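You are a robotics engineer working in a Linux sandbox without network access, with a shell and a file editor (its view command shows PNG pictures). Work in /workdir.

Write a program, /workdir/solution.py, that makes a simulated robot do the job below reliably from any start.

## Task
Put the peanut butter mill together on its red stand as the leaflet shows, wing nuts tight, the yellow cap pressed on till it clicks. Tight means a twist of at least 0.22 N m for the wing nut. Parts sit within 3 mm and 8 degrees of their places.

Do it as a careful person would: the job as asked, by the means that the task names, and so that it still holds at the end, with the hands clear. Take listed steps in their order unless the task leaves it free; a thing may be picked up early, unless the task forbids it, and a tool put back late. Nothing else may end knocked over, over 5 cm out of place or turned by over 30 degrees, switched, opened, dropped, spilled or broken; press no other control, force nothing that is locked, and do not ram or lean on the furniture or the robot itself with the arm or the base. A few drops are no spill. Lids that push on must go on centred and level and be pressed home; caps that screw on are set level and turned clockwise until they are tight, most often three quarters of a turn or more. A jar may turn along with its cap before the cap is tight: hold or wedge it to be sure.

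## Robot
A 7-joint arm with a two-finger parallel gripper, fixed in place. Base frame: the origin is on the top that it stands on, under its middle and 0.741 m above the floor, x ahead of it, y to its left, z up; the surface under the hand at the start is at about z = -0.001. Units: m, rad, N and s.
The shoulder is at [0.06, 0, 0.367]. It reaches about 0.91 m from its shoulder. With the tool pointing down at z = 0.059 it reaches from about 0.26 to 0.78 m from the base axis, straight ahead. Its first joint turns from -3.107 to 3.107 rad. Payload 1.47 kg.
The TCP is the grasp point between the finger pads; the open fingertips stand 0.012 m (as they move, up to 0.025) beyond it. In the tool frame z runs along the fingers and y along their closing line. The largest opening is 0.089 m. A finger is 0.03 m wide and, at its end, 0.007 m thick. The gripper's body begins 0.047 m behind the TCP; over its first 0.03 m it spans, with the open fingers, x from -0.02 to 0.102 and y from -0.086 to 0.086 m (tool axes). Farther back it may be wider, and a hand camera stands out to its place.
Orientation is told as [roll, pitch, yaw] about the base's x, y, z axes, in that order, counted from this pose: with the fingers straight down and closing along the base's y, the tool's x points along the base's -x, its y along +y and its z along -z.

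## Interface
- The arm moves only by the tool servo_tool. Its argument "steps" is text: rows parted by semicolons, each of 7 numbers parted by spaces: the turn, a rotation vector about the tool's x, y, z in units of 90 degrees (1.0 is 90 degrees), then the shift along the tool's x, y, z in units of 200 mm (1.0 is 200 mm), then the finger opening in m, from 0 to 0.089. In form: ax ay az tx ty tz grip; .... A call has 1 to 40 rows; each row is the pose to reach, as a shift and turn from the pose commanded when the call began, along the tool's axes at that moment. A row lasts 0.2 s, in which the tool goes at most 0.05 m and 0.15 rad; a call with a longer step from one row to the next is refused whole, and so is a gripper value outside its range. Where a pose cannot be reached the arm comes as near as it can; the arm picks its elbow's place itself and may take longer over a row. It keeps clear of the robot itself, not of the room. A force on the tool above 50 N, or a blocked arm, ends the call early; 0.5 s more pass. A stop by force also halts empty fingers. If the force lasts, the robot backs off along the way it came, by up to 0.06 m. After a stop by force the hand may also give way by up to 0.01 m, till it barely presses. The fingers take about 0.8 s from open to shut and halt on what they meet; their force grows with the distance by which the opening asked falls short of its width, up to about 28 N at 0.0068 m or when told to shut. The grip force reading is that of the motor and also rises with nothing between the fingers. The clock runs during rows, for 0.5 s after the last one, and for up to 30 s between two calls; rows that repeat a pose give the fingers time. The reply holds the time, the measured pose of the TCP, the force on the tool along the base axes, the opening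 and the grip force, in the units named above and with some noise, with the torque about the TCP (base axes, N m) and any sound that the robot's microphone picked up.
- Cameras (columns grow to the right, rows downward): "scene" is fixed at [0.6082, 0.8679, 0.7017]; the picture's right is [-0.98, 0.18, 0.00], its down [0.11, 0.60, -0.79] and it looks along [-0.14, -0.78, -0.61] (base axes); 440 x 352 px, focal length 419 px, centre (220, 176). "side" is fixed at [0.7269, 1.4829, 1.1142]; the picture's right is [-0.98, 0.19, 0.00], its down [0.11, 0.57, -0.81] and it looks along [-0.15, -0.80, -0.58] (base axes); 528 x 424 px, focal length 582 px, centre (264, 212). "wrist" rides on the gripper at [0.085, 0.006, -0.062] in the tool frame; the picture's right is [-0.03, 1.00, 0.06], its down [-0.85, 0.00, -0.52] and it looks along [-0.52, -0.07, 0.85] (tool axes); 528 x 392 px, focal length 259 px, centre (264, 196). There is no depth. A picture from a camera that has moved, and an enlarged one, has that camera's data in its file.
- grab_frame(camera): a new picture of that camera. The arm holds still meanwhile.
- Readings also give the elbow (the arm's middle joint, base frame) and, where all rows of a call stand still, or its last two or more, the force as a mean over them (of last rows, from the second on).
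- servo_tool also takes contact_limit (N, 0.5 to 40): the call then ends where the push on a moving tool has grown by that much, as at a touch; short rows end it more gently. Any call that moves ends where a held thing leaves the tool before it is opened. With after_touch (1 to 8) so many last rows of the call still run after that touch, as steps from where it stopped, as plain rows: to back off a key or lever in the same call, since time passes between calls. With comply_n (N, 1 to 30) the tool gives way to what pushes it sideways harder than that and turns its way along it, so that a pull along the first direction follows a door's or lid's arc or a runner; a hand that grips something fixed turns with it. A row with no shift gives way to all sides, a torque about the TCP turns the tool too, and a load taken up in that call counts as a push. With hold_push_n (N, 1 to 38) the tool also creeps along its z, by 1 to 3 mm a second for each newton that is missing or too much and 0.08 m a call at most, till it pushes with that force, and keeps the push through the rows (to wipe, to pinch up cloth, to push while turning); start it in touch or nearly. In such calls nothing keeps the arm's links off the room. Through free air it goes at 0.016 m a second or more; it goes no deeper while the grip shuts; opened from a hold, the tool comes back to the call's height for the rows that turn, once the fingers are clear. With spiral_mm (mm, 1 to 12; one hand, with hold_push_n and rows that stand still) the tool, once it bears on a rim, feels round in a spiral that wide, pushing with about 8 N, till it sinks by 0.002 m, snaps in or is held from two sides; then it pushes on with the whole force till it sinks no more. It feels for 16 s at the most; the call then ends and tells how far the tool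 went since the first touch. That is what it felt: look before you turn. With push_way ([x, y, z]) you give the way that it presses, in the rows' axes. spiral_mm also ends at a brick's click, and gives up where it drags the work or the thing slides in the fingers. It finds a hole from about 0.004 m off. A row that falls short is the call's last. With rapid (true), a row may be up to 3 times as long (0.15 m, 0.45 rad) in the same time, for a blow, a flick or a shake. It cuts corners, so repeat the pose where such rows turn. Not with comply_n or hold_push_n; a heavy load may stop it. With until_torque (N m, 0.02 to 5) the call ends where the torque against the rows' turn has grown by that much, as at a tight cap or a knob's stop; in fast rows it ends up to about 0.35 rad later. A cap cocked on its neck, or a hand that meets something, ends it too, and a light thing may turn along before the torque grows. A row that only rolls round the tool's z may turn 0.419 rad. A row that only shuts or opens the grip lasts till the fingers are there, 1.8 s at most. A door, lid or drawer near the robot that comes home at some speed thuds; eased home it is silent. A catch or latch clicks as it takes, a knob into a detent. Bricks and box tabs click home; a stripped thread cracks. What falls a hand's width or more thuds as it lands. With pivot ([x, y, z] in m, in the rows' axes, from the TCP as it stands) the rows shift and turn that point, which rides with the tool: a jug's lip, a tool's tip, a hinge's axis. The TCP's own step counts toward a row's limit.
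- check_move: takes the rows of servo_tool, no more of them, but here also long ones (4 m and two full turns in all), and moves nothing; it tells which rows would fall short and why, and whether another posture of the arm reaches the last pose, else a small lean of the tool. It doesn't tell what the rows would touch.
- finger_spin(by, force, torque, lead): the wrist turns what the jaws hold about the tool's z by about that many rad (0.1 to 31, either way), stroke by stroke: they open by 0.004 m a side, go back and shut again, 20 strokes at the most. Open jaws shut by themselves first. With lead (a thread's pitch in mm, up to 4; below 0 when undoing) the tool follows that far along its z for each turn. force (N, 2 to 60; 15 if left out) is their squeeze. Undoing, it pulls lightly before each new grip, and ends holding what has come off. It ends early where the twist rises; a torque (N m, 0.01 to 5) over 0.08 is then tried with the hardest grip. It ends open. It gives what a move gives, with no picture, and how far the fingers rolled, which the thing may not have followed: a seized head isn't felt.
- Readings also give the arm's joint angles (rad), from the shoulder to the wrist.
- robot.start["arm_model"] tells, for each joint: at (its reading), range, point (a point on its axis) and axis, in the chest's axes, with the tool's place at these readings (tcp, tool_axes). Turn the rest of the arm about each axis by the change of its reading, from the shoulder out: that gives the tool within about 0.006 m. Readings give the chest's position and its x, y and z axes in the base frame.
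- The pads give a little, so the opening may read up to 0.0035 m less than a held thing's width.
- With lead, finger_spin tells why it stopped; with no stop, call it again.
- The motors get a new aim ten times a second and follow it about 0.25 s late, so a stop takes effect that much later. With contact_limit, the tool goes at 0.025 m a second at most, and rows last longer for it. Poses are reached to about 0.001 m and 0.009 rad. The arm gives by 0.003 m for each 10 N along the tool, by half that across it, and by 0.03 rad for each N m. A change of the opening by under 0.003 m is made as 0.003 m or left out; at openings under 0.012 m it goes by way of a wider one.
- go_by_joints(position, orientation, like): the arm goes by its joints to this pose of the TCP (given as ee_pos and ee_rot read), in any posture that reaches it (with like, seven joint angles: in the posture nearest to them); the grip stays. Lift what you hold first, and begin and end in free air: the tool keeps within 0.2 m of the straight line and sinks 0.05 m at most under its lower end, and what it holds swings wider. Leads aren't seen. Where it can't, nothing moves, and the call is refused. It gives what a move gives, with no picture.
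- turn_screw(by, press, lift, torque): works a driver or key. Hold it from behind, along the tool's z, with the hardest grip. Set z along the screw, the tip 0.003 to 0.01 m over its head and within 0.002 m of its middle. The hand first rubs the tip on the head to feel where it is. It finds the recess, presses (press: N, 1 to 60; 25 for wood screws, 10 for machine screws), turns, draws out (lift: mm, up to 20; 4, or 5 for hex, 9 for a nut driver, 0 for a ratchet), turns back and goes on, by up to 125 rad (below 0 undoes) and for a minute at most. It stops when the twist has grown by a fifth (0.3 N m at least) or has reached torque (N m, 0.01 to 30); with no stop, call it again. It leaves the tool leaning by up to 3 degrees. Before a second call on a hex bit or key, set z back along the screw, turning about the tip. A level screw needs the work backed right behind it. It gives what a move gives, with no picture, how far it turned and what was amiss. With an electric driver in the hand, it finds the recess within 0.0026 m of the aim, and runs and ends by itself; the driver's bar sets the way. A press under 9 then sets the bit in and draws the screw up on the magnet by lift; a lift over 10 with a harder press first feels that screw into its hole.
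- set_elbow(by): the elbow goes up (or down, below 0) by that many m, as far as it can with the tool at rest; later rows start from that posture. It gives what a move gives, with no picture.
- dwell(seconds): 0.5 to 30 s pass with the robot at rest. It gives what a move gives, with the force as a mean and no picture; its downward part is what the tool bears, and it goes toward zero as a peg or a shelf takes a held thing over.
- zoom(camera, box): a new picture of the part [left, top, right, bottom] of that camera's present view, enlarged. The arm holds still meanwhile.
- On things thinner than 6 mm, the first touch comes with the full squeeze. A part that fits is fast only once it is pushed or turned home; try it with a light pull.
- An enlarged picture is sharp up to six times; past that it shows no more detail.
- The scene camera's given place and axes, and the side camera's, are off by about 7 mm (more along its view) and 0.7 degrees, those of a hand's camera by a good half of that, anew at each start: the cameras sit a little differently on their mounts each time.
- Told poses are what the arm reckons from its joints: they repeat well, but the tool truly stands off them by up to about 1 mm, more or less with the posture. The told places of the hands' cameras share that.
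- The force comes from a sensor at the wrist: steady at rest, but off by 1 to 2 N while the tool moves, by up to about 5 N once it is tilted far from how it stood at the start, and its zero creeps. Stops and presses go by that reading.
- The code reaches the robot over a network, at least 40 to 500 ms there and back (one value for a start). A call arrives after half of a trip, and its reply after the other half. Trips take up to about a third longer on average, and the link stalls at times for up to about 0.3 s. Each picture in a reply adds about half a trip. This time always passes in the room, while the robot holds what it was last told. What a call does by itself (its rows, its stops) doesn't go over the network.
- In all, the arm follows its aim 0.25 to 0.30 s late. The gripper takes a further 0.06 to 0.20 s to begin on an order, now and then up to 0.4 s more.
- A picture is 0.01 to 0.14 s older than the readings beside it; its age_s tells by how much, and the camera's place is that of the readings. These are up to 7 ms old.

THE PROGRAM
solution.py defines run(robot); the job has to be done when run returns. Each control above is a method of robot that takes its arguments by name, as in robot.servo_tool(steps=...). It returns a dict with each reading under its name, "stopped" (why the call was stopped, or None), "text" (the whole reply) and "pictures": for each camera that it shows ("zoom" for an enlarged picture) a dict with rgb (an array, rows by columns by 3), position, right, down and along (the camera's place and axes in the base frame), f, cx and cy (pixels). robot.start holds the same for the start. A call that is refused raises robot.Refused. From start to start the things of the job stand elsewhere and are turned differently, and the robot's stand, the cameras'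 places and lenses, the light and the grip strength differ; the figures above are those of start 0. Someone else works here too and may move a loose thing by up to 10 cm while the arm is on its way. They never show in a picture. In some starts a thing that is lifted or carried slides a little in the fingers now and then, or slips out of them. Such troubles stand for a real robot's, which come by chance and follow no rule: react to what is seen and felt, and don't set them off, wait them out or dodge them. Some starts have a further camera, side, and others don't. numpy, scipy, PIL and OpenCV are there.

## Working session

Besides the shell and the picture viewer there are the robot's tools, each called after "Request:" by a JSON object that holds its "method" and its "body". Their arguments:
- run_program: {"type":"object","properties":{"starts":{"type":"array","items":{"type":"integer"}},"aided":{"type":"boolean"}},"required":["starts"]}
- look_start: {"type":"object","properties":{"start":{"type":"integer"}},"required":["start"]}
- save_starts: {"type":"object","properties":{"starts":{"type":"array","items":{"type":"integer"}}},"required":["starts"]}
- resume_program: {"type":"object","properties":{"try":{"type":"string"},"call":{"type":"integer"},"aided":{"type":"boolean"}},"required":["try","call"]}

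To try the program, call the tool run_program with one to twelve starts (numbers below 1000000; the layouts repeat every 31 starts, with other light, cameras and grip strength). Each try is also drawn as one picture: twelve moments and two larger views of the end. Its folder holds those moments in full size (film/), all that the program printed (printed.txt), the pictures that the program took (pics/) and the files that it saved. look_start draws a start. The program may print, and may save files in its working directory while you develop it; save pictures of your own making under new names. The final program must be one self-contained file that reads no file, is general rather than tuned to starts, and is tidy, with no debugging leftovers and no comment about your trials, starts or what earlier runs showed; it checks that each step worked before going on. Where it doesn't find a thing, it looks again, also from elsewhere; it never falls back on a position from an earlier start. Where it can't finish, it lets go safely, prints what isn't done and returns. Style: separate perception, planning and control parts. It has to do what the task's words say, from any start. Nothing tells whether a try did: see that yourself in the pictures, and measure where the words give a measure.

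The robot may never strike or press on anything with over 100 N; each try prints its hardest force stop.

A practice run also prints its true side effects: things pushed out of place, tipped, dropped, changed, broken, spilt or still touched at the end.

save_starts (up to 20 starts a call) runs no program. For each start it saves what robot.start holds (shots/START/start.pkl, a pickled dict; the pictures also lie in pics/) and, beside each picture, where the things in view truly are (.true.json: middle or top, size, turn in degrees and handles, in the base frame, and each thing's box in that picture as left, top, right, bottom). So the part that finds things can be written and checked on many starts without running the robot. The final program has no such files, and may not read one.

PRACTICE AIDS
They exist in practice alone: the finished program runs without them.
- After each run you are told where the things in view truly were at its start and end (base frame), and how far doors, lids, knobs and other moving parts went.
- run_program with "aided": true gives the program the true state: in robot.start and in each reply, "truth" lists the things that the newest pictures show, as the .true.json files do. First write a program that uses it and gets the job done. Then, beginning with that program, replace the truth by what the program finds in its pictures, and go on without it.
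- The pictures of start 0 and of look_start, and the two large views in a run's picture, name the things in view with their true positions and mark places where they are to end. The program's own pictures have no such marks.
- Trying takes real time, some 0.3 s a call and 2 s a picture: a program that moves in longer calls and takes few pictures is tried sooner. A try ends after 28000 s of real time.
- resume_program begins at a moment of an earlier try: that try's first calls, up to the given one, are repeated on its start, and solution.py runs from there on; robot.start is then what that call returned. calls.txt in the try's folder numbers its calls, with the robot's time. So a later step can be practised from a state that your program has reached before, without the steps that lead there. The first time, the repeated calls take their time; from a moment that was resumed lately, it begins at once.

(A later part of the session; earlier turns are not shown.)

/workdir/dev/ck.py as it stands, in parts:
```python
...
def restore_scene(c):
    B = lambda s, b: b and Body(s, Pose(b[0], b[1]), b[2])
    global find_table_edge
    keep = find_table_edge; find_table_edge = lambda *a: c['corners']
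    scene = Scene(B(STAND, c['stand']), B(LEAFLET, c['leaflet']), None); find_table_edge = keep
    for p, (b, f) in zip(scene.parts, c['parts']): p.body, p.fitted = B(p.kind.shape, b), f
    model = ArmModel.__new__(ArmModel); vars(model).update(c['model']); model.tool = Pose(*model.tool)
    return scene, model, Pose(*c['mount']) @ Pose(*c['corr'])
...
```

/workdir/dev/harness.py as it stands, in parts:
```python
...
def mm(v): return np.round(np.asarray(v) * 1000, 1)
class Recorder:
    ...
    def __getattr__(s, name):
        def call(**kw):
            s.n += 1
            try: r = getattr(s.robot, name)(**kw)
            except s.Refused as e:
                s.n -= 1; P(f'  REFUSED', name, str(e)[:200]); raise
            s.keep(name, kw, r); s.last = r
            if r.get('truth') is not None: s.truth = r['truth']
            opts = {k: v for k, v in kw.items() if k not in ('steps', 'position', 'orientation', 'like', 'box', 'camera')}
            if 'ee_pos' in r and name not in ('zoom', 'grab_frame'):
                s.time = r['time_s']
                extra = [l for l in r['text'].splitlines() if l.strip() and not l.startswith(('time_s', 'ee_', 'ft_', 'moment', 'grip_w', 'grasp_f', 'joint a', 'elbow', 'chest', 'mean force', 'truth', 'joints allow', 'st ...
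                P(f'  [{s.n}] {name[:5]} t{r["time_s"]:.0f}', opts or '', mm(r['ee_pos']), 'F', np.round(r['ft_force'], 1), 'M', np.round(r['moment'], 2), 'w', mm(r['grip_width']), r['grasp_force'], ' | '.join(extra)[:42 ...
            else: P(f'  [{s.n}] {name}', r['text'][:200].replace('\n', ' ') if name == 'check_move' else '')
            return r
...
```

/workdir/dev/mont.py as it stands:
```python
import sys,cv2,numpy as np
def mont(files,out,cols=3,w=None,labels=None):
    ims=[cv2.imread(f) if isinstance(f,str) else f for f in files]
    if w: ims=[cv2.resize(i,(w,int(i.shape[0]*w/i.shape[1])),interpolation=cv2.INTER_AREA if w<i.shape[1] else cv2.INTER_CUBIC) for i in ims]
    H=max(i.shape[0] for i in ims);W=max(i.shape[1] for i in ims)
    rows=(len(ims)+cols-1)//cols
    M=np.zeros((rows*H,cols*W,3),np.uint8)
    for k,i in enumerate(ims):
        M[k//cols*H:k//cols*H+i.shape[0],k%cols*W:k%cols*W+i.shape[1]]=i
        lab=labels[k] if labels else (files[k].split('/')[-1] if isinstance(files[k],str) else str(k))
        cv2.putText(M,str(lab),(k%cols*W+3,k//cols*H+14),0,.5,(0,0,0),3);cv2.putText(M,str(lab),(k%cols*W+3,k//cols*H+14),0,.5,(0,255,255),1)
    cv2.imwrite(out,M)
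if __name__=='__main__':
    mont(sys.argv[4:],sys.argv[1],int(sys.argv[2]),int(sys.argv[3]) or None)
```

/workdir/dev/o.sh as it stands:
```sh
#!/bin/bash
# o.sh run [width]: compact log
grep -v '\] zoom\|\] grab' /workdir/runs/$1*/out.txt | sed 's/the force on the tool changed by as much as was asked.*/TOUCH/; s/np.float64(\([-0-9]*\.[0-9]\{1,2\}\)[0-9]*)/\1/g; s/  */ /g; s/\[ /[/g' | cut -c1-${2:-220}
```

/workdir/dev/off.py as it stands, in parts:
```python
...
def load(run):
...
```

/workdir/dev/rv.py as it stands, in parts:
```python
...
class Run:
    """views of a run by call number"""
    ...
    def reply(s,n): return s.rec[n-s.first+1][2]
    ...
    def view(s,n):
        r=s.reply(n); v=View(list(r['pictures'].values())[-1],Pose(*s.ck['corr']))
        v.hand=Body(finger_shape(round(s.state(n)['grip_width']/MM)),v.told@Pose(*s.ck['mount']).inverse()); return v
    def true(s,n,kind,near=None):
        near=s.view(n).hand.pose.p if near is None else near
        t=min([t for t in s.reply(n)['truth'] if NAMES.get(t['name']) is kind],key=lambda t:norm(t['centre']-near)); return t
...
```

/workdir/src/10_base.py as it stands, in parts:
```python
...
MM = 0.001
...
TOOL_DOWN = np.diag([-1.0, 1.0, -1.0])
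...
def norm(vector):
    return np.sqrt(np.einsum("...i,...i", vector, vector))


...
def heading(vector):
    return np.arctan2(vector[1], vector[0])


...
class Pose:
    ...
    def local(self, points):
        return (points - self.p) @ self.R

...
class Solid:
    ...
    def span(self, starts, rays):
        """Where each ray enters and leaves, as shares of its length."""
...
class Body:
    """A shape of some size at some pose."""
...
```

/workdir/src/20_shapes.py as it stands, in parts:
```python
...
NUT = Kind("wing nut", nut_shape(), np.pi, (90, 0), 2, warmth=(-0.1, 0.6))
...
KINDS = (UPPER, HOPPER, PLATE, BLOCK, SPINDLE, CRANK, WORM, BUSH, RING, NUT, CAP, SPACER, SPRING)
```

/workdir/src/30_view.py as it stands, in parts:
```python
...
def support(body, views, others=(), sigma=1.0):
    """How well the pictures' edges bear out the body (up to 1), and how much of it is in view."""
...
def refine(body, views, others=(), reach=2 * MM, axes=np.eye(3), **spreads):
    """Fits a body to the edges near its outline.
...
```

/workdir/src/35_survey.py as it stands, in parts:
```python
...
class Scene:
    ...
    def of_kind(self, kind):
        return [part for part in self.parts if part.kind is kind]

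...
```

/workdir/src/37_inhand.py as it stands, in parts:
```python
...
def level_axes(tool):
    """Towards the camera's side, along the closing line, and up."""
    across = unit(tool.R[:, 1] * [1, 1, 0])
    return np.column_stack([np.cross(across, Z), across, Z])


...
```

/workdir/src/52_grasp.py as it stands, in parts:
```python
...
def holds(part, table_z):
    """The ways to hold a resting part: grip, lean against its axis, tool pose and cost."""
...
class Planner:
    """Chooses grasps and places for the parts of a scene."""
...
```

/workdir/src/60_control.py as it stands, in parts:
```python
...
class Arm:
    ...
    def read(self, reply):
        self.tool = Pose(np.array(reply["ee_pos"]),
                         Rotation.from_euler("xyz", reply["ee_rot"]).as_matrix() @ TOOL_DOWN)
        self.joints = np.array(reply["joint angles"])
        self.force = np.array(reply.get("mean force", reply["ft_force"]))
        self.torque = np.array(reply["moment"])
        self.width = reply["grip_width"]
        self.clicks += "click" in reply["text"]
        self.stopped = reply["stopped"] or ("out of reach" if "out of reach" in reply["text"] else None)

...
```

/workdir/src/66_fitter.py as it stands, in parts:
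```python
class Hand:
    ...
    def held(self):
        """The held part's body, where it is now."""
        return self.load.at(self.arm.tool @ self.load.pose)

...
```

View /workdir/runs/019_start44/film.png

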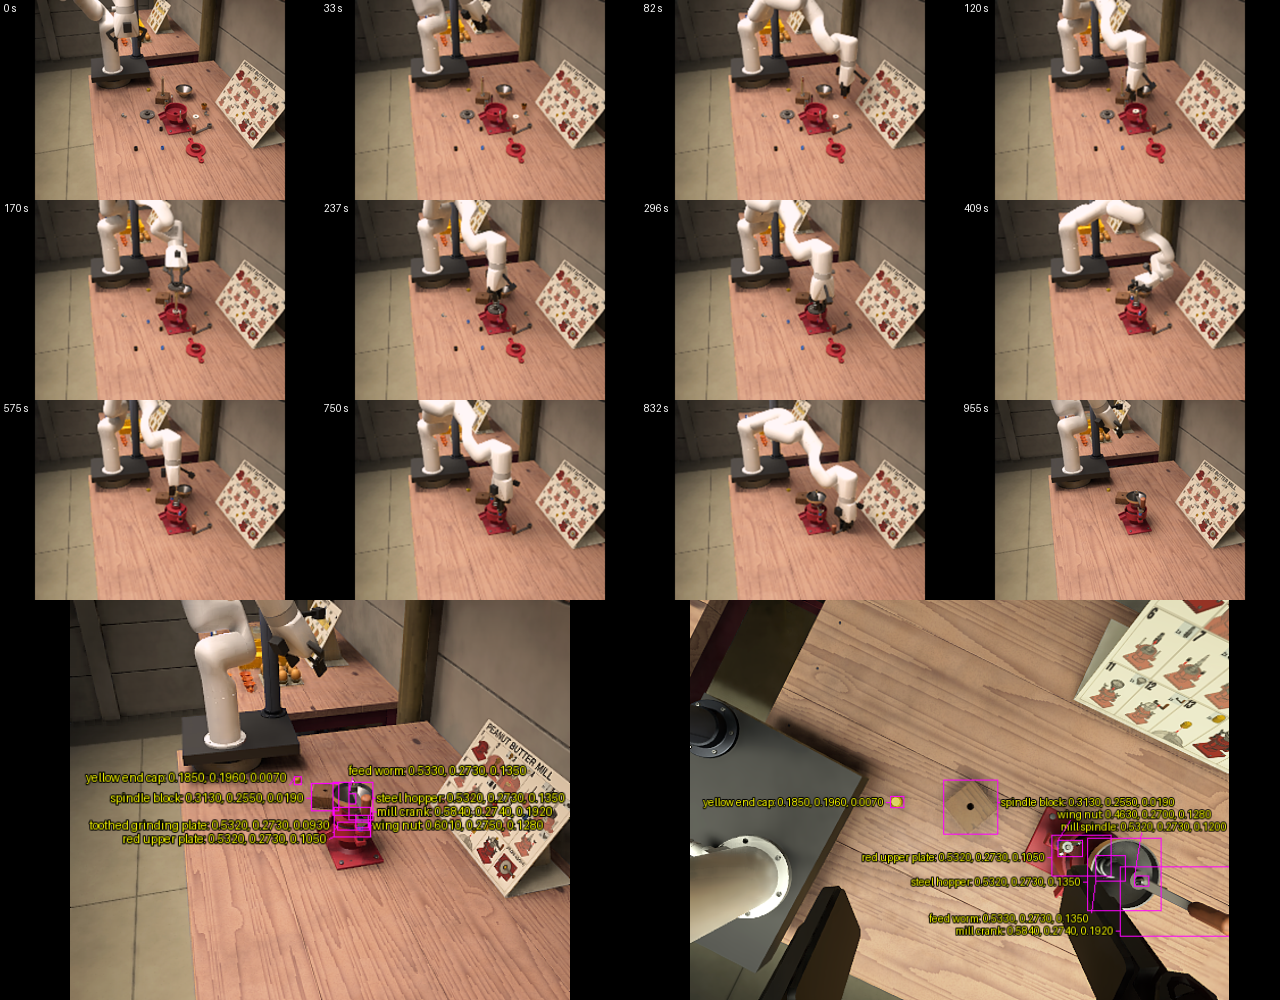

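```bash
cd /workdir && python3 dev/slips.py 019; dev/o.sh 019_start61 150 | grep -v '^ \[' | sed -n '1,/===== 8/p' | cut -c1-130
```

```text
019_start44 69 servo t88 +8 brass bush [-0.4 -0.5  0.4] tilt 0 2 touch
019_start44 73 servo t94 +14 brass bush [-0.2  0.2 -0.5] tilt 2 0 touch
019_start44 194 go_by t261 +8 black spacer [1.7 1.4 0. ] tilt 0 0 
019_start44 219 servo t294 +10 black spacer [-0.7 -0.2 -0.1] tilt 0 2 touch
019_start44 221 servo t300 +15 black spacer [-0.1  0.1 -0. ] tilt 2 0 touch
019_start44 239 servo t328 +13 red upper plate [-1.4  0.7 -0.7] tilt 0 0 touch
019_start44 318 servo t449 +3 wing nut [-1.6  0.7 -0.4] tilt 0 0 
019_start44 322 servo t460 +4 wing nut [-1.6  0.9  0.4] tilt 0 0 
019_start44 326 servo t470 +4 wing nut [-1.9  0.6 -0.3] tilt 0 0 
019_start44 330 servo t481 +4 wing nut [-1.9  0.6  0.4] tilt 0 0 
019_start44 334 servo t493 +5 wing nut [-1.6  0.7  0.2] tilt 0 0 
019_start44 338 servo t504 +4 wing nut [-1.8  0.8 -0.6] tilt 0 0 
019_start44 342 servo t517 +6 wing nut [-1.7  0.7  0.5] tilt 0 0 
019_start44 350 servo t541 +4 wing nut [-1.4  1.   0.5] tilt 0 0 
019_start44 354 servo t553 +5 wing nut [-1.8  0.8  0.5] tilt 0 0 
019_start44 358 servo t563 +3 wing nut [-1.7  0.9 -0.5] tilt 0 0 
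019_start44 362 t572 STOP stopped in row 8: the torque grew by the amount asked; the commanded pose is now the measu
019_start44 455 t777 STOP stopped in row 13: the torque grew by the amount asked; the commanded pose is now the meas
019_start44 500 servo t839 +7 mill crank [-0.4  1.8  0.5] tilt 0 0 
019_start44 511 t853 STOP stopped in row 3: the held thing left the tool; the commanded pose is now the measured one
019_start44 picks 41
019_start48 picks 10
019_start56 118 go_by t185 +8 toothed grinding plate [1.4 1.7 0. ] tilt 0 1 
019_start56 177 servo t288 +10 black spacer [ 2.1 -0.3 -0.2] tilt 0 11 touch
019_start56 185 servo t301 +24 black spacer [-0.3 -0.7 -0.1] tilt 11 8 touch
019_start56 191 servo t310 +33 black spacer [-0.2  0.   0. ] tilt 8 5 touch
019_start56 193 servo t315 +38 black spacer [-0.9  0.5 -0.3] tilt 5 3 touch
019_start56 277 servo t461 +2 wing nut [0.1 1.9 0.8] tilt 0 0 
019_start56 281 servo t473 +4 wing nut [-1.1  2.  -0.6] tilt 0 0 
019_start56 285 servo t485 +4 wing nut [-1.2  1.8  0.1] tilt 0 0 
019_start56 289 servo t497 +5 wing nut [-1.1  2.  -0.7] tilt 0 0 
019_start56 293 servo t507 +3 wing nut [-1.6  2.1  0.3] tilt 0 0 
019_start56 297 servo t517 +3 wing nut [-0.9  1.8  0.3] tilt 0 0 
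019_start56 301 servo t528 +3 wing nut [-1.2  1.8 -0.6] tilt 0 0 
019_start56 305 servo t538 +3 wing nut [-1.   1.8  0.6] tilt 0 0 
019_start56 309 servo t548 +3 wing nut [-1.2  1.7 -0.7] tilt 0 0 
019_start56 313 servo t559 +3 wing nut [-1.5  1.7  0.3] tilt 0 0 
019_start56 317 t567 STOP stopped in row 4: the torque grew by the amount asked; the commanded pose is now the measu
019_start56 340 go_by t606 +6 wing nut [-0.6  1.5 -1.1] tilt 90 90 
019_start56 344 servo t612 +12 wing nut [0.9 0.2 0.2] tilt 90 94 touch
019_start56 picks 23
019_start61 63 t92 STOP stopped in row 5: the held thing left the tool; the commanded pose is now the measured one
019_start61 166 servo t248 +6 toothed grinding plate [-2.8 -0.3  3.5] tilt 0 0 
019_start61 184 t278 STOP the held thing left the tool; the commanded pose is now the measured one
019_start61 265 go_by t406 +3 feed worm [ 1.1 -0.8  2.9] tilt 0 1 
019_start61 301 servo t469 +6 black spacer [-1.5 -0.9  0. ] tilt 0 0 
019_start61 331 go_by t529 +5 red upper plate [3.7 0.4 5.9] tilt 0 24 
019_start61 332 go_by t533 +9 red upper plate [-1.1  1.3  0.1] tilt 24 47 
019_start61 333 servo t534 +10 red upper plate [-0.2  0.1 -0.2] tilt 47 41 
019_start61 336 servo t537 +13 red upper plate [-0.8 -0.4 -0.7] tilt 41 37 
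019_start61 337 servo t541 +18 red upper plate [-4.1 -0.7 -3.7] tilt 37 0 touch
019_start61 355 servo t566 +42 red upper plate [ 1.5  0.9 -0.7] tilt 0 0 touch
019_start61 368 go_by t588 +64 red upper plate [ 5.1 -1.3  5.9] tilt 0 20 
019_start61 369 go_by t592 +68 red upper plate [-1.9  0.3  0.1] tilt 20 44 
019_start61 370 servo t593 +70 red upper plate [-5.5 -0.1 -2.6] tilt 44 3 
019_start61 373 servo t596 +73 red upper plate [-0.3 -0.3 -1. ] tilt 3 0 touch
019_start61 382 go_by t614 +5 red upper plate [7.2 0.2 7.2] tilt 0 23 
019_start61 383 go_by t618 +9 red upper plate [-1.2  1.2  0.3] tilt 23 40 
019_start61 384 servo t619 +10 red upper plate [-2.4 -0.4 -1.3] tilt 40 29 
019_start61 388 servo t626 +17 red upper plate [-5.1 -0.  -2.7] tilt 29 0 touch
019_start61 398 servo t640 +31 red upper plate [ 1.1  0.1 -1.5] tilt 0 1 touch
019_start61 419 t674 STOP the held thing left the tool; the commanded pose is now the measured one
019_start61 435 go_by t702 +8 red upper plate [7.7 0.4 5. ] tilt 0 21 
019_start61 437 servo t708 +13 red upper plate [-4.1  0.5 -1.1] tilt 21 40 
019_start61 440 servo t710 +16 red upper plate [-1.  -0.4  0.3] tilt 40 38 
019_start61 441 servo t715 +21 red upper plate [-2.9  0.2 -3.5] tilt 38 0 touch
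019_start61 443 servo t718 +23 red upper plate [-0.8 -0.2  0.3] tilt 0 4 touch
019_start61 445 servo t721 +26 red upper plate [-0.1  0.2  0.9] tilt 4 10 touch
019_start61 446 servo t722 +28 red upper plate [-0.8  0.2 -0.2] tilt 10 7 
019_start61 449 servo t728 +33 red upper plate [-1.2 -0.7 -0.1] tilt 7 3 touch
019_start61 467 servo t755 +7 blue spring [ 1.1 -0.3 -1.3] tilt 0 0 
019_start61 501 go_by t807 +7 wing nut [-1.2  1.2 -0.7] tilt 90 0 
019_start61 560 t955 STOP stopped in row 13: the torque grew by the amount asked; the commanded pose is now the meas
019_start61 picks 31
scale 0.991177216109491 stand [415.4 22.2 -7.7] -140.06000298276246
===== 0 brass bush call 55
refit True [0.4 -0.2 0. ] [0. 0. -0.] [0.81 1. ] d[-0.6 0.1 -0.5] yaw -150.0 tilt 0
take [l-0.20 y3 c0.3 > l-0.20 y6 c0.0 =1.3] w31.7
PRINT Setback: the brass bush slipped out of the fingers.
===== 0 brass bush call 63
SEARCH
found [269.9 89.6 5.9] 74.5 d[0.1 0.4 -0.9] yaw -139.0 tilt 75
refit True [-1.2 0.3 0. ] [0. -0. 0.4] [0.66 1. ] d[1.2 0. -0.9] yaw -139.0 tilt 75
take [l-0.00 y114 c0.5 > l-0.00 y67 c0.0 =0.6] w31.7
inhand True [-0.9 -0.5 0. ] [-0. 0. 0.5] [0.61 0.98] d[-1.1 -0. -0.5] yaw 85.0 tilt 75
refit True [-0.4 -0.2 0. ] [-0. -0. -0.8] [0.73 1. ] d[0. 0.1 -0.1] yaw 85.0 tilt 75
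take [l1.10 y69 c0.4 > l-0.20 y6 c0.0 =2.3] w31.7
inhand True [0.7 0. 0. ] [0. 0. 0.2] [0.83 0.99] d[1.1 0.1 -0.2] yaw 82.0 tilt 1
host [-0.1 0.2 0. ] [0.76 0.16]
gap -1.1 [-0.1 -0.3] d[0.6 0.3 0.7] yaw 82.0 tilt 0
seated True [0.5 -0.1 0. ] [0. 0. -0.] [0.94 0.89] d[0.6 -0.2 -0.4] yaw 82.0 tilt 0
===== 1 white ring call 115
refit True [0.8 -0.1 0. ] [0. 0. -0.] [0.91 1. ] d[-0.2 0.2 -0.3] yaw -145.0 tilt 0
take [l0.00 y-4 c0.0 > l0.00 y6 c0.0 =0.6] w31.7
inhand True [-1.1 0.5 0. ] [-0. -0. 0.1] [0.81 0.95] d[-0. 0.1 -0.6] yaw -160.0 tilt 0
host [-0. -0. 0.] [0.52 0.03]
gap -0.1 [-0.2 0.2] d[-1.1 -0.4 -0.5] yaw -159.0 tilt 0
seated True [-1. 0. 0.] [0. 0. 0.] [0.89 1. ] d[-1.3 -0.2 -0.6] yaw -159.0 tilt 0
===== 2 spindle call 134
refit True [0.9 0.1 0. ] [0. 0. 7.9] [0.84 0.94] d[-0.2 0.1 -0.8] yaw -106.0 tilt 0
refit True [0. -0.1 0. ] [0. 0. 0.4] [0.83 0.93] d[-0.2 0.1 -0.8] yaw -106.0 tilt 0
take [l0.00 y19 c0.0 > l0.00 y6 c0.0 =0.0] w11.9
inhand True [0.3 -0.2 0. ] [-0. -0. -1.3] [0.62 0.84] d[-0.2 0.4 -0.3] yaw -140.0 tilt 0
host [-0.2 0.3 0. ] [0.52 0.06]
gap -0.3 [0.5 -0. ] d[-0.3 -0. -0.1] yaw -138.0 tilt 1
seated True [0.6 -0.5 0. ] [0. 0. 1.5] [0.78 0.93] d[0.6 -0.2 -0.4] yaw -138.0 tilt 0
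===== 3 toothed plate call 153
refit True [1. 0.7 0. ] [0. 0. 16.] [0.71 0.84] d[-0.7 -0.1 -0.8] yaw -34.0 tilt 0
refit True [-0.5 -0.9 0. ] [0. 0. -0.2] [0.72 0.83] d[-0.2 0.8 -0.8] yaw -34.0 tilt 0
take [l0.67 y-103 c0.0 > l0.67 y-82 c0.3 =1.3] w27.8
inhand True [1.9 0.1 -8.6] [0. -0. -0.9] [0.47 0.82] d[0.4 -1.1 3.2] yaw -21.0 tilt 0
host [-0.5 -0. 0. ] [0.74 0.1 ]
gap -3.6 [-0.3 -0.1] d[0.3 -1. 3.5] yaw -20.0 tilt 1
seated True [0.4 -1.9 0. ] [0. 0. -1.8] [0.81 0.88] d[0.6 -1.2 -0. ] yaw -20.0 tilt 0
===== 4 feed worm call 173
refit True [0.6 0.3 0. ] [0. 0. -10.2] [0.82 1. ] d[0.2 -0. -1. ] yaw 44.0 tilt 0
refit True [0.1 -0.1 0. ] [0. 0. -0.5] [0.78 1. ] d[0. 0.1 -1. ] yaw 44.0 tilt 0
take [l0.00 y7 c0.0 > l0.00 y-22 c0.0 =0.0] w20.8
PRINT Setback: the feed worm slipped out of the fingers.
===== 4 feed worm call 184
SEARCH
found [510.3 243.9 8.7] 90.0014390572922 d[-16.3 16.1 -1.7] yaw 19.0 tilt 93
refit False [0. 0. 0.] [0. 0. 0.] [0.23 1. ] d[-16.3 16.1 -1.7] yaw 19.0 tilt 93
PRINT Setback: the feed worm is not where it was.
===== 4 feed worm call 206
SEARCH
found [494. 258.6 8.7] 89.98176825299609 d[-0. 1.4 -1.7] yaw 19.0 tilt 93
refit True [0.8 -1. -0. ] [0.4 -0.9 0.3] [0.54 1. ] d[-1. 2.3 -1.7] yaw 19.0 tilt 93
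take [l0.00 y-92 c0.5 > l0.00 y47 c0.0 =0.6] w20.8
inhand True [3.9 0.4 -4.8] [0. -0. 0.3] [0.78 0.92] d[-0.6 1.9 2.9] yaw 174.0 tilt 93
refit True [0.7 -0.1 0. ] [-0. 3.5 0.3] [0.61 1. ] d[-1.2 1.8 3.1] yaw 174.0 tilt 93
refit True [0. -0.2 -0. ] [0. -0. -0.1] [0.59 1. ] d[-1.3 2. 3.1] yaw 174.0 tilt 93
take [l-0.20 y47 c0.0 > l1.37 y-91 c0.1 =0.7] w20.8
 REFUSED go_by_joints it found no way there; nothing moved
inhand True [0.9 -0.4 0. ] [-0. 0. 0.4] [0.76 0.98] d[-1.6 2.3 0. ] yaw 106.0 tilt 3
refit True [-2.6 2.9 0. ] [-0. -0. 0.7] [0.79 1. ] d[-0. 0. -0.8] yaw 106.0 tilt 0
take [l0.00 y19 c0.0 > l0.00 y-7 c0.0 =0.0] w20.8
inhand True [3.1 -0. -6.4] [-0. -0. -0.8] [0.68 0.89] d[3.7 0.2 2.5] yaw 40.0 tilt 1
host [0.3 0.8 0. ] [0.73 0.31]
gap -2.6 [-0. -0.1] d[3.5 0.3 2.4] yaw 41.0 tilt 2
seated True [0.9 -1.1 0. ] [0. 0. 0.1] [0.8 0.55] d[1.6 -1.2 -0.3] yaw 41.0 tilt 0
===== 5 black spacer call 273
refit True [0.2 0. 0. ] [0. 0. -0.] [0.87 1. ] d[-0. 0. -0.2] yaw -105.0 tilt 0
take [l0.00 y-2 c0.3 > l0.00 y30 c0.0 =0.3] w17.8
inhand True [-0.3 0.3 0. ] [0. 0. 0.] [0.63 0.91] d[0. 0.2 -0.5] yaw -95.0 tilt 0
host [-0.1 -0.3 0. ] [0.73 0.37]
gap 0.3 [0.4 0.3] d[-0.7 -0.8 0.2] yaw -95.0 tilt 0
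seated True [-0.5 -0.3 0. ] [0. 0. 0.] [0.8 0.81] d[-0.3 -0.2 0.5] yaw -95.0 tilt 0
===== 6 black spacer call 290
refit True [0.9 0.8 0. ] [0. 0. -0.] [0.89 1. ] d[0.3 -0.6 -0.2] yaw 88.0 tilt 0
take [l0.00 y0 c0.4 > l0.00 y-134 c0.1 =0.7] w17.8
inhand True [-0. -0.2 0. ] [-0. 0. 0.] [0.63 0.8 ] d[1.1 -0. -0.2] yaw 8.0 tilt 0
host [-0.3 0.5 0. ] [0.75 0.39]
gap 0.0 [0.4 -0.4] d[0.7 0. 0.5] yaw 10.0 tilt 0
seated True [0.2 0.3 0. ] [0. 0. -0.] [0.82 0.82] d[0.6 -0.2 0.5] yaw 11.0 tilt 0
===== 7 upper plate call 308
refit True [0. -0.2 0. ] [0. 0. -0.] [0.76 1. ] d[0.4 0.2 -0.9] yaw -162.0 tilt 0
take [l-0.20 y-6 c0.5 > l-0.20 y6 c0.0 =1.2] w51.5
inhand True [0.2 0.3 0. ] [0. 0. -0.3] [0.68 0.83] d[-0. 0.6 -0.7] yaw 165.0 tilt 0
refit True [-0.6 0.2 0. ] [-0. 0. -0.3] [0.68 0.96] d[1. -0.6 -0.9] yaw 165.0 tilt 0
take [l0.80 y-84 c0.0 > l0.80 y82 c0.1 =1.2] w51.5
 REFUSED go_by_joints it found no way there; nothing moved
inhand False [0. 0. 0.] [0. 0. 0.] [0.15 0.69] d[1.2 5.2 -3.2] yaw 38.0 tilt 41
host [-0.4 0.2 0. ] [0.62 0.51]
gap 41.6 [-0.1 0.1] d[-0.3 -1.2 -3.6] yaw 46.0 tilt 0
gap 41.6 [0.5 0.6] d[0. -1.7 -3.6] yaw 46.0 tilt 0
gap 41.4 [-0.3 -0.3] d[-0.1 -0.8 -3.4] yaw 47.0 tilt 0
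gap 41.1 [0.3 -0.1] d[0.3 -1. -3.1] yaw 45.0 tilt 0
gap 40.9 [-0.6 0.2] d[0.2 -1.3 -2.9] yaw 46.0 tilt 0
gap 40.4 [-0.2 -0. ] d[0.8 -1.1 -2.4] yaw 46.0 tilt 0
gap 40.6 [0.9 0.2] d[-0.3 -1.3 -2.6] yaw 46.0 tilt 0
gap 40.3 [-0.2 0.7] d[-0.2 -0.8 -2.3] yaw 46.0 tilt 0
gap 40.2 [-0.4 -0.4] d[-0. -1.7 -2.2] yaw 46.0 tilt 0
gap 40.0 [0.9 -0.3] d[0.6 -0.8 -2. ] yaw 46.0 tilt 0
gap 40.2 [0. -0.4] d[0.6 -1.7 -2.2] yaw 46.0 tilt 0
gap 39.9 [0.1 -0.1] d[0.5 -1. -1.9] yaw 46.0 tilt 0
gap 40.0 [0.3 0.1] d[0.3 -1.2 -2. ] yaw 46.0 tilt 0
gap 39.7 [0.1 -0.9] d[0.5 -1.2 -1.7] yaw 46.0 tilt 0
gap 39.6 [0.4 -0.7] d[0.2 -1.4 -1.6] yaw 46.0 tilt 0
PRINT Setback: the upper plate does not go down to its seat.
 REFUSED go_by_joints it found no way there; nothing moved
inhand False [0. 0. 0.] [0. 0. 0.] [0.34 0.69] d[0. -0.5 -6. ] yaw 171.0 tilt 3
===== 7 upper plate call 375
refit True [-0.9 -0.5 0. ] [-0. 0. -0.2] [0.41 0.95] d[1.8 0.2 -5.5] yaw 171.0 tilt 0
take [l0.80 y-85 c0.0 > l0.79 y82 c0.1 =1.2] w51.5
 REFUSED go_by_joints it found no way there; nothing moved
inhand False [0. 0. 0.] [0. 0. 0.] [0.17 0.7 ] d[0.8 5.1 -7.3] yaw 43.0 tilt 29
host [-0.3 -0.1 0. ] [0.79 0.51]
gap 47.0 [0.8 -0.7] d[0.3 -0.4 -9. ] yaw 46.0 tilt 0
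gap 46.6 [0.7 -0.5] d[0.4 -0.6 -8.6] yaw 46.0 tilt 1
gap 46.2 [0. -0.3] d[0. -0.7 -8.2] yaw 47.0 tilt 1
gap 45.6 [0.2 -0.9] d[-0.1 -0.1 -7.6] yaw 45.0 tilt 1
gap 45.7 [-0.4 0.1] d[0.3 -1.1 -7.7] yaw 46.0 tilt 1
gap 45.2 [0.6 -0.3] d[0.4 -0.7 -7.2] yaw 46.0 tilt 1
gap 45.1 [0.1 -0.9] d[-0.1 -0.1 -7.1] yaw 46.0 tilt 1
gap 44.9 [-0.1 -1.1] d[0.1 -0.9 -6.9] yaw 46.0 tilt 1
gap 44.9 [-0.1 -0.1] d[0. -0.9 -6.9] yaw 46.0 tilt 0
gap 44.7 [0. -0.1] d[-0.1 -0.9 -6.7] yaw 46.0 tilt 0
gap 44.6 [-0.2 -0.5] d[0.1 -0.5 -6.6] yaw 46.0 tilt 0
gap 44.5 [-0.2 -0. ] d[0.1 -1. -6.5] yaw 46.0 tilt 0
gap 44.0 [0.3 -0.2] d[-0.4 -0.8 -6. ] yaw 46.0 tilt 0
gap 44.2 [0. 0.5] d[-0.1 -0.5 -6.2] yaw 46.0 tilt 0
gap 44.0 [-0.2 0.2] d[0.2 -1.2 -6. ] yaw 46.0 tilt 0
PRINT Setback: the upper plate does not go down to its seat.
 REFUSED go_by_joints it found no way there; nothing moved
PRINT Setback: the upper plate slipped out of the fingers.
===== 7 upper plate call 419
SEARCH
found [318.8 -231.9 4.9] 1.2074182697257333e-06 d[0.2 -0.1 -0.9] yaw -68.0 tilt 0
refit True [-0. -0.3 0. ] [0. 0. -0.1] [0.67 0.81] d[0.3 0.2 -0.9] yaw -68.0 tilt 0
take [l0.80 y-101 c0.3 > l0.80 y141 c0.5 =1.9] w51.5
 REFUSED go_by_joints it found no way there; nothing moved
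inhand False [0. 0. 0.] [0. 0. 0.] [0.12 0.77] d[-3.5 3.6 -1. ] yaw -145.0 tilt 40
host [-0.1 0. 0. ] [0.65 0.52]
gap 39.7 [0.5 0.6] d[0.6 0.6 -1.6] yaw -150.0 tilt 0
gap 37.5 [1.4 -0.8] d[0.7 0.3 -2.4] yaw -150.0 tilt 4
gap 36.2 [1.8 -0.3] d[0.3 0.8 -3.1] yaw -150.0 tilt 10
gap 36.9 [1.1 -0.3] d[1. -0.2 -2.8] yaw -151.0 tilt 8
gap 4.4 [-0.3 0.7] d[1.3 -0.6 -4.3] yaw -153.0 tilt 3
seated True [2. 0.9 0. ] [0. 0. 0.1] [0.62 0.91] d[1.7 0.9 0.1] yaw -153.0 tilt 0
===== 8 blue spring call 452
```

```bash
cd /workdir && dev/o.sh 019_start61 170 | sed -n '/\[326\]/,/\[337\]/p'; cat > dev/trace.py <<'E'
# trace.py run name a b : tool lean/yaw/roll, joints, and the named thing's truth
exec(open('/workdir/dev/rv.py').read())
R=Run(glob.glob('/workdir/runs/'+sys.argv[1]+'*')[0])
for n in range(int(sys.argv[3]),int(sys.argv[4])+1):
    r=R.reply(n)
    if 'ee_pos' not in r: continue
    T=Pose(np.array(r['ee_pos']),Rotation.from_euler('xyz',r['ee_rot']).as_matrix()@TOOL_DOWN)
    tt=[t for t in r['truth'] if sys.argv[2] in t['name']]; t=min(tt,key=lambda t:norm(t['centre']-T.p)) if tt else None
    print(n,R.rec[n-R.first+1][0][:5],'t%.1f'%r['time_s'],mm(T.p),'lean %.0f roll %.0f yaw %.0f'%tuple(np.degrees([np.arctan2(T.R[2,0],-T.R[2,2]),np.arcsin(T.R[2,1]),heading(T.R[:,1])+np.pi/2])),np.array(r['joint angles']),'w',mm(r['grip_width']),r['grasp_force'],t and (mm(T.local(np.array(t['centre']))),t['yaw'],t['tilt']))
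E
python3 dev/trace.py 019_start61 upper 328 337; cd runs/019_start61; python3 ../../dev/mont.py /workdir/v/a.png 3 520 o_0334_held.jpg o_0385_held.jpg o_0166_held.jpg o_0167_held.jpg o_0266_held.jpg o_0267_held.jpg 2>&1 | tail -1; ls o_*held* | tr '\n' ' '
```

```text
328 servo t522.1 [ 254.3 -426.2   31. ] lean 46 roll 0 yaw 210 [-0.59  0.79 -0.28  2.01 -0.87  0.79  2.57] w 67.3 0.1 (array([-16.4,  -0.8,  21.8]), 165.0, 0)
329 servo t523.6 [ 254.2 -426.1   31. ] lean 46 roll 0 yaw 210 [-0.59  0.79 -0.28  2.01 -0.87  0.79  2.57] w 51.2 18.7 (array([-16.5,  -0.9,  21.8]), 165.0, 0)
330 servo t525.3 [ 254.1 -426.1  101.3] lean 46 roll 0 yaw 210 [-0.59  0.59 -0.27  2.09 -0.85  0.89  2.48] w 51.2 18.9 (array([-15.4,  -0.5,  21.9]), 165.0, 0)
331 go_by t529.2 [ 340.1 -219.3  175.6] lean -23 roll 6 yaw -41 [-0.46  0.18 -0.16  2.27 -0.04  1.1   0.13] w 50.5 21.2 (array([-12.7,  -0.5,  27.7]), -83.0, 24)
332 go_by t533.0 [415.5  17.  312.4] lean 45 roll -0 yaw 85 [-0.3  -0.21 -0.09  2.43  0.76  1.31 -2.23] w 50.5 21.0 (array([-13.8,   0.8,  27.8]), 36.0, 47)
333 servo t534.5 [414.4  17.1 252.3] lean 46 roll -0 yaw 85 [-0.29 -0.1  -0.09  2.5   0.82  1.19 -2.36] w 50.5 20.9 (array([-14. ,   0.9,  27.6]), 38.0, 41)
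336 servo t537.0 [415.8  17.1 241.4] lean 46 roll -0 yaw 85 [-0.28 -0.07 -0.09  2.5   0.84  1.16 -2.39] w 50.5 21.6 (array([-14.8,   0.5,  26.9]), 40.0, 37)
337 servo t541.7 [415.8  17.6 169.7] lean 46 roll 0 yaw 85 [-0.27  0.13 -0.08  2.51  0.95  1.03 -2.57] w 50.5 21.3 (array([-18.8,  -0.1,  23.2]), 46.0, 0)
AttributeError: 'NoneType' object has no attribute 'shape'
o_0093_held.jpg o_0109_held.jpg o_0128_held.jpg o_0147_held.jpg o_0167_held.jpg o_0235_held.jpg o_0252_held.jpg o_0267_held.jpg o_0284_held.jpg o_0302_held.jpg o_0319_held.jpg o_0334_held.jpg o_0371_held.jpg o_0385_held.jpg o_0438_held.jpg o_0465_held.jpg o_0484_held.jpg o_0503_held.jpg 
```

```bash
cd /workdir && cat > dev/t20.py <<'E'
# free-depth in-hand fit against the z-fixed one
exec(open('/workdir/dev/rv.py').read())
def helds(pat):
  for d in sorted(sum((glob.glob('/workdir/runs/'+a+'*') for a in pat),[])):
    if not os.path.exists(d+'/held.pkl'): continue
    R=Run(d); f=open(d+'/held.pkl','rb')
    while True:
        try: n,name,p,Rm,s=pickle.load(f)
        except EOFError: break
        kind=[k for k in KINDS if k.name==name][0]
        yield d,R,n,kind,Body(kind.shape,Pose(p,Rm),s),R.view(n)
if __name__=='__main__':
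  res={}
  for d,R,n,kind,b,v in helds(sys.argv[1:]):
        ax=level_axes(v.hand.pose); A=refine(b,[v],[],1.5*MM,ax,x=1*MM,y=1*MM,yaw=.1); B=A
        for _ in range(3): B=refine(B,[v],[],1*MM,ax,x=5*MM,y=1*MM,z=5*MM,yaw=.1)
        t=R.true(n,kind); e=(t['centre']-A.middle)@ax
        res.setdefault(kind.name,[]).append('%s:%d z%.1f/%.1f %.2f>%.2f'%(d[-2:],n,(B.middle-A.middle)[2]*1e3,e[2]*1e3,support(A,[v])[0],support(B,[v])[0]))
  for k,r in res.items(): print(k,' | '.join(r))
E
python3 dev/t20.py 019;  cd runs/019_start61; python3 ../../dev/mont.py /workdir/v/a.png 3 520 o_0167_held.jpg o_0267_held.jpg o_0235_held.jpg o_0284_held.jpg o_0465_held.jpg o_0147_held.jpg
```

```text
brass bush 44:66 z0.8/0.6 0.91>0.90 | 48:68 z0.1/-0.1 0.91>0.91 | 56:68 z0.5/0.5 0.91>0.91 | 61:93 z-1.3/-0.5 0.61>0.69 | 61:109 z0.0/-0.2 0.83>0.83
white ring 44:89 z0.9/0.5 0.88>0.87 | 48:87 z0.3/-0.5 0.92>0.92 | 56:85 z0.6/0.5 0.90>0.89 | 61:128 z-0.3/-0.6 0.81>0.81
spindle 44:107 z1.0/-0.3 0.72>0.72 | 48:105 z-0.0/-0.8 0.73>0.73 | 56:102 z0.4/0.4 0.67>0.69 | 61:147 z0.2/-0.3 0.62>0.63
toothed plate 44:127 z-0.5/-0.2 0.73>0.74 | 48:126 z-0.2/-0.8 0.84>0.84 | 56:120 z0.5/1.3 0.88>0.89 | 61:167 z-5.7/-5.3 0.32>0.69
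feed worm 44:177 z-0.9/0.1 0.77>0.79 | 48:143 z0.3/-0.4 0.83>0.83 | 56:140 z0.1/0.7 0.81>0.81 | 61:235 z-5.9/-1.9 0.51>0.79 | 61:252 z-1.0/0.0 0.76>0.77 | 61:267 z0.6/-3.9 0.25>0.24
black spacer 44:196 z0.3/0.1 0.79>0.78 | 44:214 z0.3/-0.4 0.75>0.75 | 48:160 z-0.3/0.2 0.82>0.82 | 48:178 z-0.4/-0.3 0.80>0.80 | 56:157 z0.5/0.6 0.83>0.83 | 56:174 z0.3/0.8 0.86>0.85 | 61:284 z-0.6/-0.5 0.63>0.65 | 61:302 z-0.5/-0.2 0.63>0.66
upper plate 44:236 z-0.3/-0.1 0.72>0.73 | 48:197 z-0.2/0.1 0.74>0.74 | 56:208 z0.4/0.9 0.80>0.80 | 61:319 z-0.6/-0.7 0.68>0.70 | 61:334 z0.5/-3.2 0.16>0.19 | 61:371 z0.1/-6.0 0.34>0.34 | 61:385 z1.6/-7.3 0.18>0.19 | 61:438 z0.7/-1.0 0.12>0.13
blue spring 44:257 z-1.1/0.9 0.72>0.72 | 44:275 z-1.2/0.8 0.68>0.70 | 48:217 z-0.0/0.9 0.68>0.68 | 48:236 z-0.8/0.8 0.72>0.72 | 56:227 z0.7/1.7 0.68>0.72 | 56:245 z0.7/1.7 0.64>0.63 | 61:465 z0.3/1.7 0.47>0.60 | 61:484 z-1.8/0.6 0.61>0.63
wing nut 44:295 z0.1/-0.0 0.83>0.83 | 44:393 z-0.8/-0.5 0.78>0.80 | 56:264 z-0.2/0.5 0.83>0.83 | 56:342 z-0.9/1.2 0.83>0.82 | 61:503 z-0.6/-1.4 0.78>0.79
hopper 44:481 z0.0/-0.6 0.86>0.86
crank 44:498 z-0.0/0.1 0.76>0.76
```

View /workdir/v/a.png

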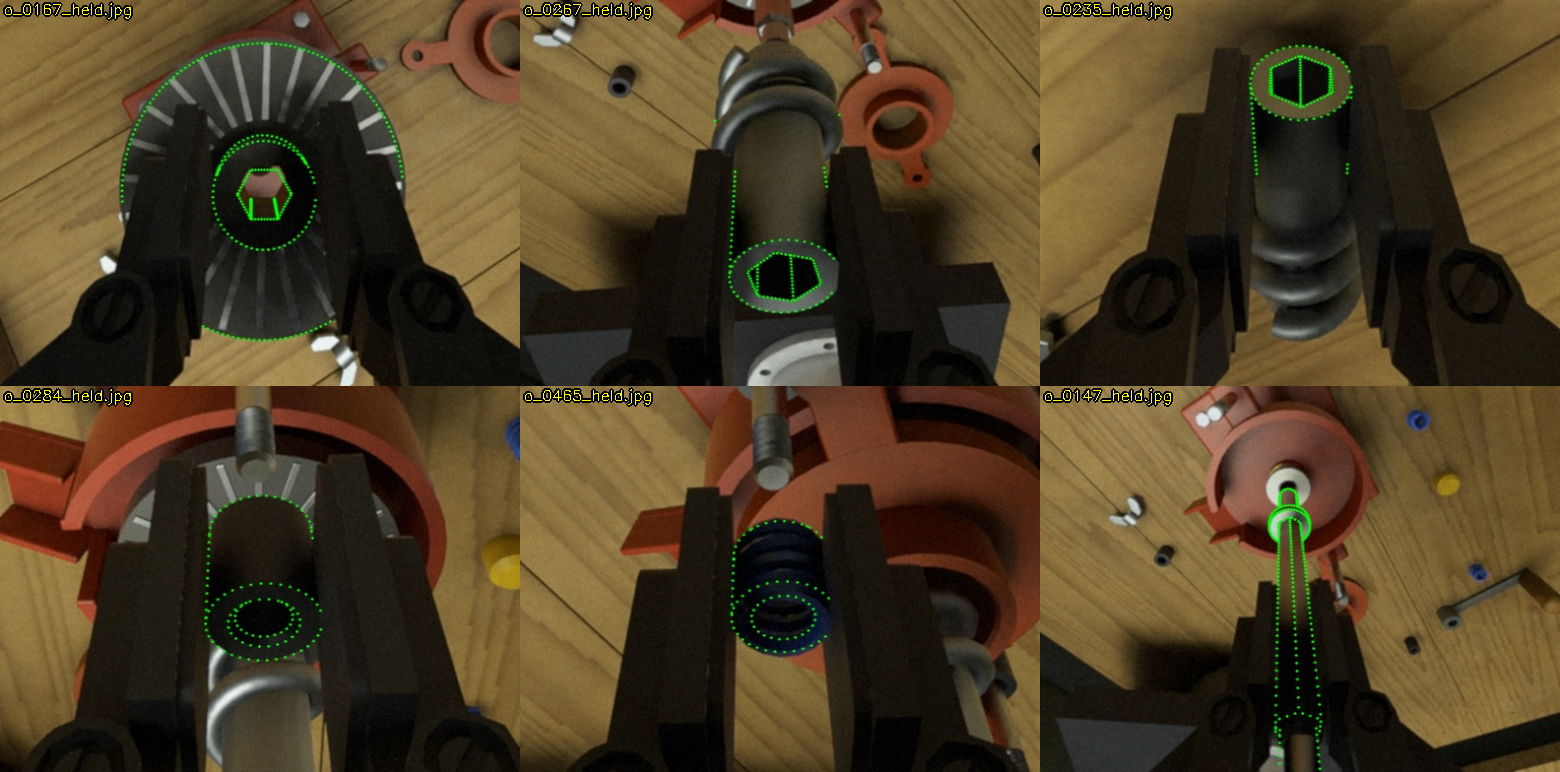

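```bash
cd /workdir && dev/o.sh 019_start56 150 | sed -n '/===== 6/,/===== 7/p' | grep -v '^ \[.*w [0-9.]* [0-9.]* $' ; for r in 44 48 56; do dev/o.sh 019_start$r 150 | grep '^gap\|^=====' | awk '/=====/{printf "\n%s %s:",$2,$4} /^gap/{printf " %s",$2}' | tr '\n' '|'; echo; done; dev/o.sh 019_start56 150 | sed -n '/===== 11/,$p' | grep -v '^ \[' | head -8
```

```text
===== 6 black spacer call 163
refit True [-0.7 0. 0. ] [0. 0. 0.] [0.9 1. ] d[-0.4 1. 0.8] yaw -112.0 tilt 0
take [l0.00 y-3 c0.0 > l0.00 y24 c0.0 =0.0] w16.7
inhand True [0.2 -0.5 0. ] [0. -0. 0.] [0.86 0.79] d[-0.3 0.1 0.8] yaw -49.0 tilt 0
host [0.6 0.1 -0. ] [0.85 0.33]
 [177] servo t288 {'contact_limit': 5} [567.3 -193.8 148.9] F [0.4 0.3 0.3] M [-0.05 0.05 -0.01] w 15.6 14.6 stopped in row 4: TOUCH
gap 50.6 [0.6 -0.1] d[1.2 0. 1. ] yaw -67.0 tilt 11
 [179] servo t291 {'contact_limit': 5} [568.3 -193.8 148. ] F [0.1 0.6 0.4] M [-0.05 0.04 0. ] w 15.6 14.9 stopped in row 3: TOUCH
gap 49.7 [0.6 -0.1] d[0.3 0. 0.9] yaw -67.0 tilt 11
 [181] servo t295 {'contact_limit': 5} [566.1 -193.4 140.3] F [0.6 0.1 0.5] M [-0.04 0.02 0. ] w 15.6 15.4 stopped in row 5: TOUCH
gap 42.0 [0.4 0.3] d[0.4 0.6 0.6] yaw -66.0 tilt 11
 [183] servo t298 {'contact_limit': 5} [566. -194.1 139.9] F [-0.2 0.5 0.4] M [-0.03 0.02 0. ] w 15.6 15.5 stopped in row 3: TOUCH
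gap 41.6 [-0.7 -0.4] d[0.6 0.3 1. ] yaw -66.0 tilt 10
 [185] servo t301 {'contact_limit': 5} [565.5 -193.5 138.9] F [3. -0.3 -0.4] M [-0.02 -0.06 0. ] w 15.6 15.1 stopped in row 3: TOUCH
gap 40.6 [0.8 0.2] d[0.8 0.7 1.1] yaw -66.0 tilt 8
 [187] servo t304 {'contact_limit': 5} [565.6 -193.3 137.1] F [2.2 -0.5 -0.7] M [-0.02 -0.03 0.01] w 15.6 15.3 stopped in row 3: TOUCH
gap 38.8 [-0.1 -0.6] d[0.9 0.5 0.8] yaw -65.0 tilt 8
 [189] servo t308 {'contact_limit': 5} [565.5 -194. 136.4] F [1.6 0.9 -0.2] M [-0.04 0.02 0. ] w 15.6 15.2 stopped in row 3: TOUCH
gap 38.1 [-0.2 0.7] d[1. 0.2 1.5] yaw -65.0 tilt 7
 [191] servo t311 {'contact_limit': 5} [565.8 -193.5 134.9] F [0.3 0.2 0.3] M [-0.04 0.03 0. ] w 15.6 15.0 stopped in row 3: TOUCH
gap 36.6 [-0.9 -0.8] d[0.7 0.7 1. ] yaw -65.0 tilt 5
 [193] servo t316 {'contact_limit': 5} [565.6 -193.9 98.6] F [3.7 1.2 -0.5] M [-0.01 -0.04 0. ] w 15.6 14.3 stopped in row 12: TOUCH
gap 0.3 [0.9 0.8] d[-0.2 0.1 1.3] yaw -65.0 tilt 3
seated True [-1.2 -0.2 0. ] [0. 0. 0.] [0.9 0.75] d[-1.8 -0.2 0.6] yaw -64.0 tilt 0
===== 7 upper plate call 196
|0 bush: 18.1 19.2 -0.4|1 ring: -0.4|2 call: -0.3|3 plate: 0.1|4 worm:|4 worm:|4 worm: -0.3|5 spacer: -0.0|6 spacer: 51.8 51.5 0.5|7 plate: 35.1 34.8 0.9|8 spring: 0.8|9 spring: 0.5|10 nut: 2.9 3.9 3.5 0.2|11 nut: -0.4|12 call: 0.5|13 call: -0.5|13 call:|13 call:|13 call:|13 call:|13 call:
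|0 bush: -0.5|1 ring: -0.2|2 call: -0.1|3 plate: 0.2|4 worm: -0.1|5 spacer: 0.7|6 spacer: 0.5|7 plate: 0.6|8 spring: 12.1 0.4|9 spring: 0.3|10 nut:|10 nut:|10 nut:|10 nut:|10 nut:|10 nut:
|0 bush: -0.8|1 ring: 0.0|2 call: -0.4|3 plate: -0.6|4 worm: -0.1|5 spacer: 0.1|6 spacer: 50.6 49.7 42.0 41.6 40.6 38.8 38.1 36.6 0.3|7 plate: 0.5|8 spring: 1.0|9 spring: 0.3|10 nut: -0.9|11 nut:|11 nut:|11 nut:|11 nut:|11 nut:|11 nut:
===== 11 wing nut call 331
refit True [-1.1 -0.2 0. ] [1.5 1.7 -0.4] [0.89 1. ] d[-0.5 0.4 0.3] yaw 139.0 tilt 90
take [l0.40 y56 c0.1 > l0.40 y-84 c0.0 =0.5] w35.3
inhand True [0.3 0.3 0. ] [0. 0. -0.7] [0.83 1. ] d[-0.3 0.8 1.2] yaw -45.0 tilt 90
refit True [2. -2.2 -0. ] [13.6 13.7 0.3] [0.89 1. ] d[-0.6 0.6 1.1] yaw -44.0 tilt 90
PRINT Setback: there is no way to take the wing nut.
===== 11 wing nut call 349
PRINT Setback: there is no way to take the wing nut.
```

```bash
cd /workdir && cat > /tmp/n.py <<'E'
exec(open('/workdir/dev/rv.py').read())
for d in ('019_start48','019_start56'):
    sc,model,mount=restore_scene(pickle.load(open(f'runs/{d}/ck_end.pkl','rb'))); pl=Planner(model,sc,mount)
    for p in sc.of_kind(NUT):
        if p.fitted: continue
        print(d,mm(p.body.middle),p.body.pose.R[2],model.span(p.body.middle),len(list(holds(p,sc.table_z))))
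E
python3 /tmp/n.py
```

```text
019_start48 [616.1 525.4   2.2] [-0.02  1.    0.  ] 0.7650039340162823 20
019_start48 [600.3 353.    2.2] [-0.02  1.    0.  ] 0.6453421563613112 20
019_start56 [ 390.6 -394.6    2.9] [-0.33  0.94  0.  ] 0.5147018371943843 0
```

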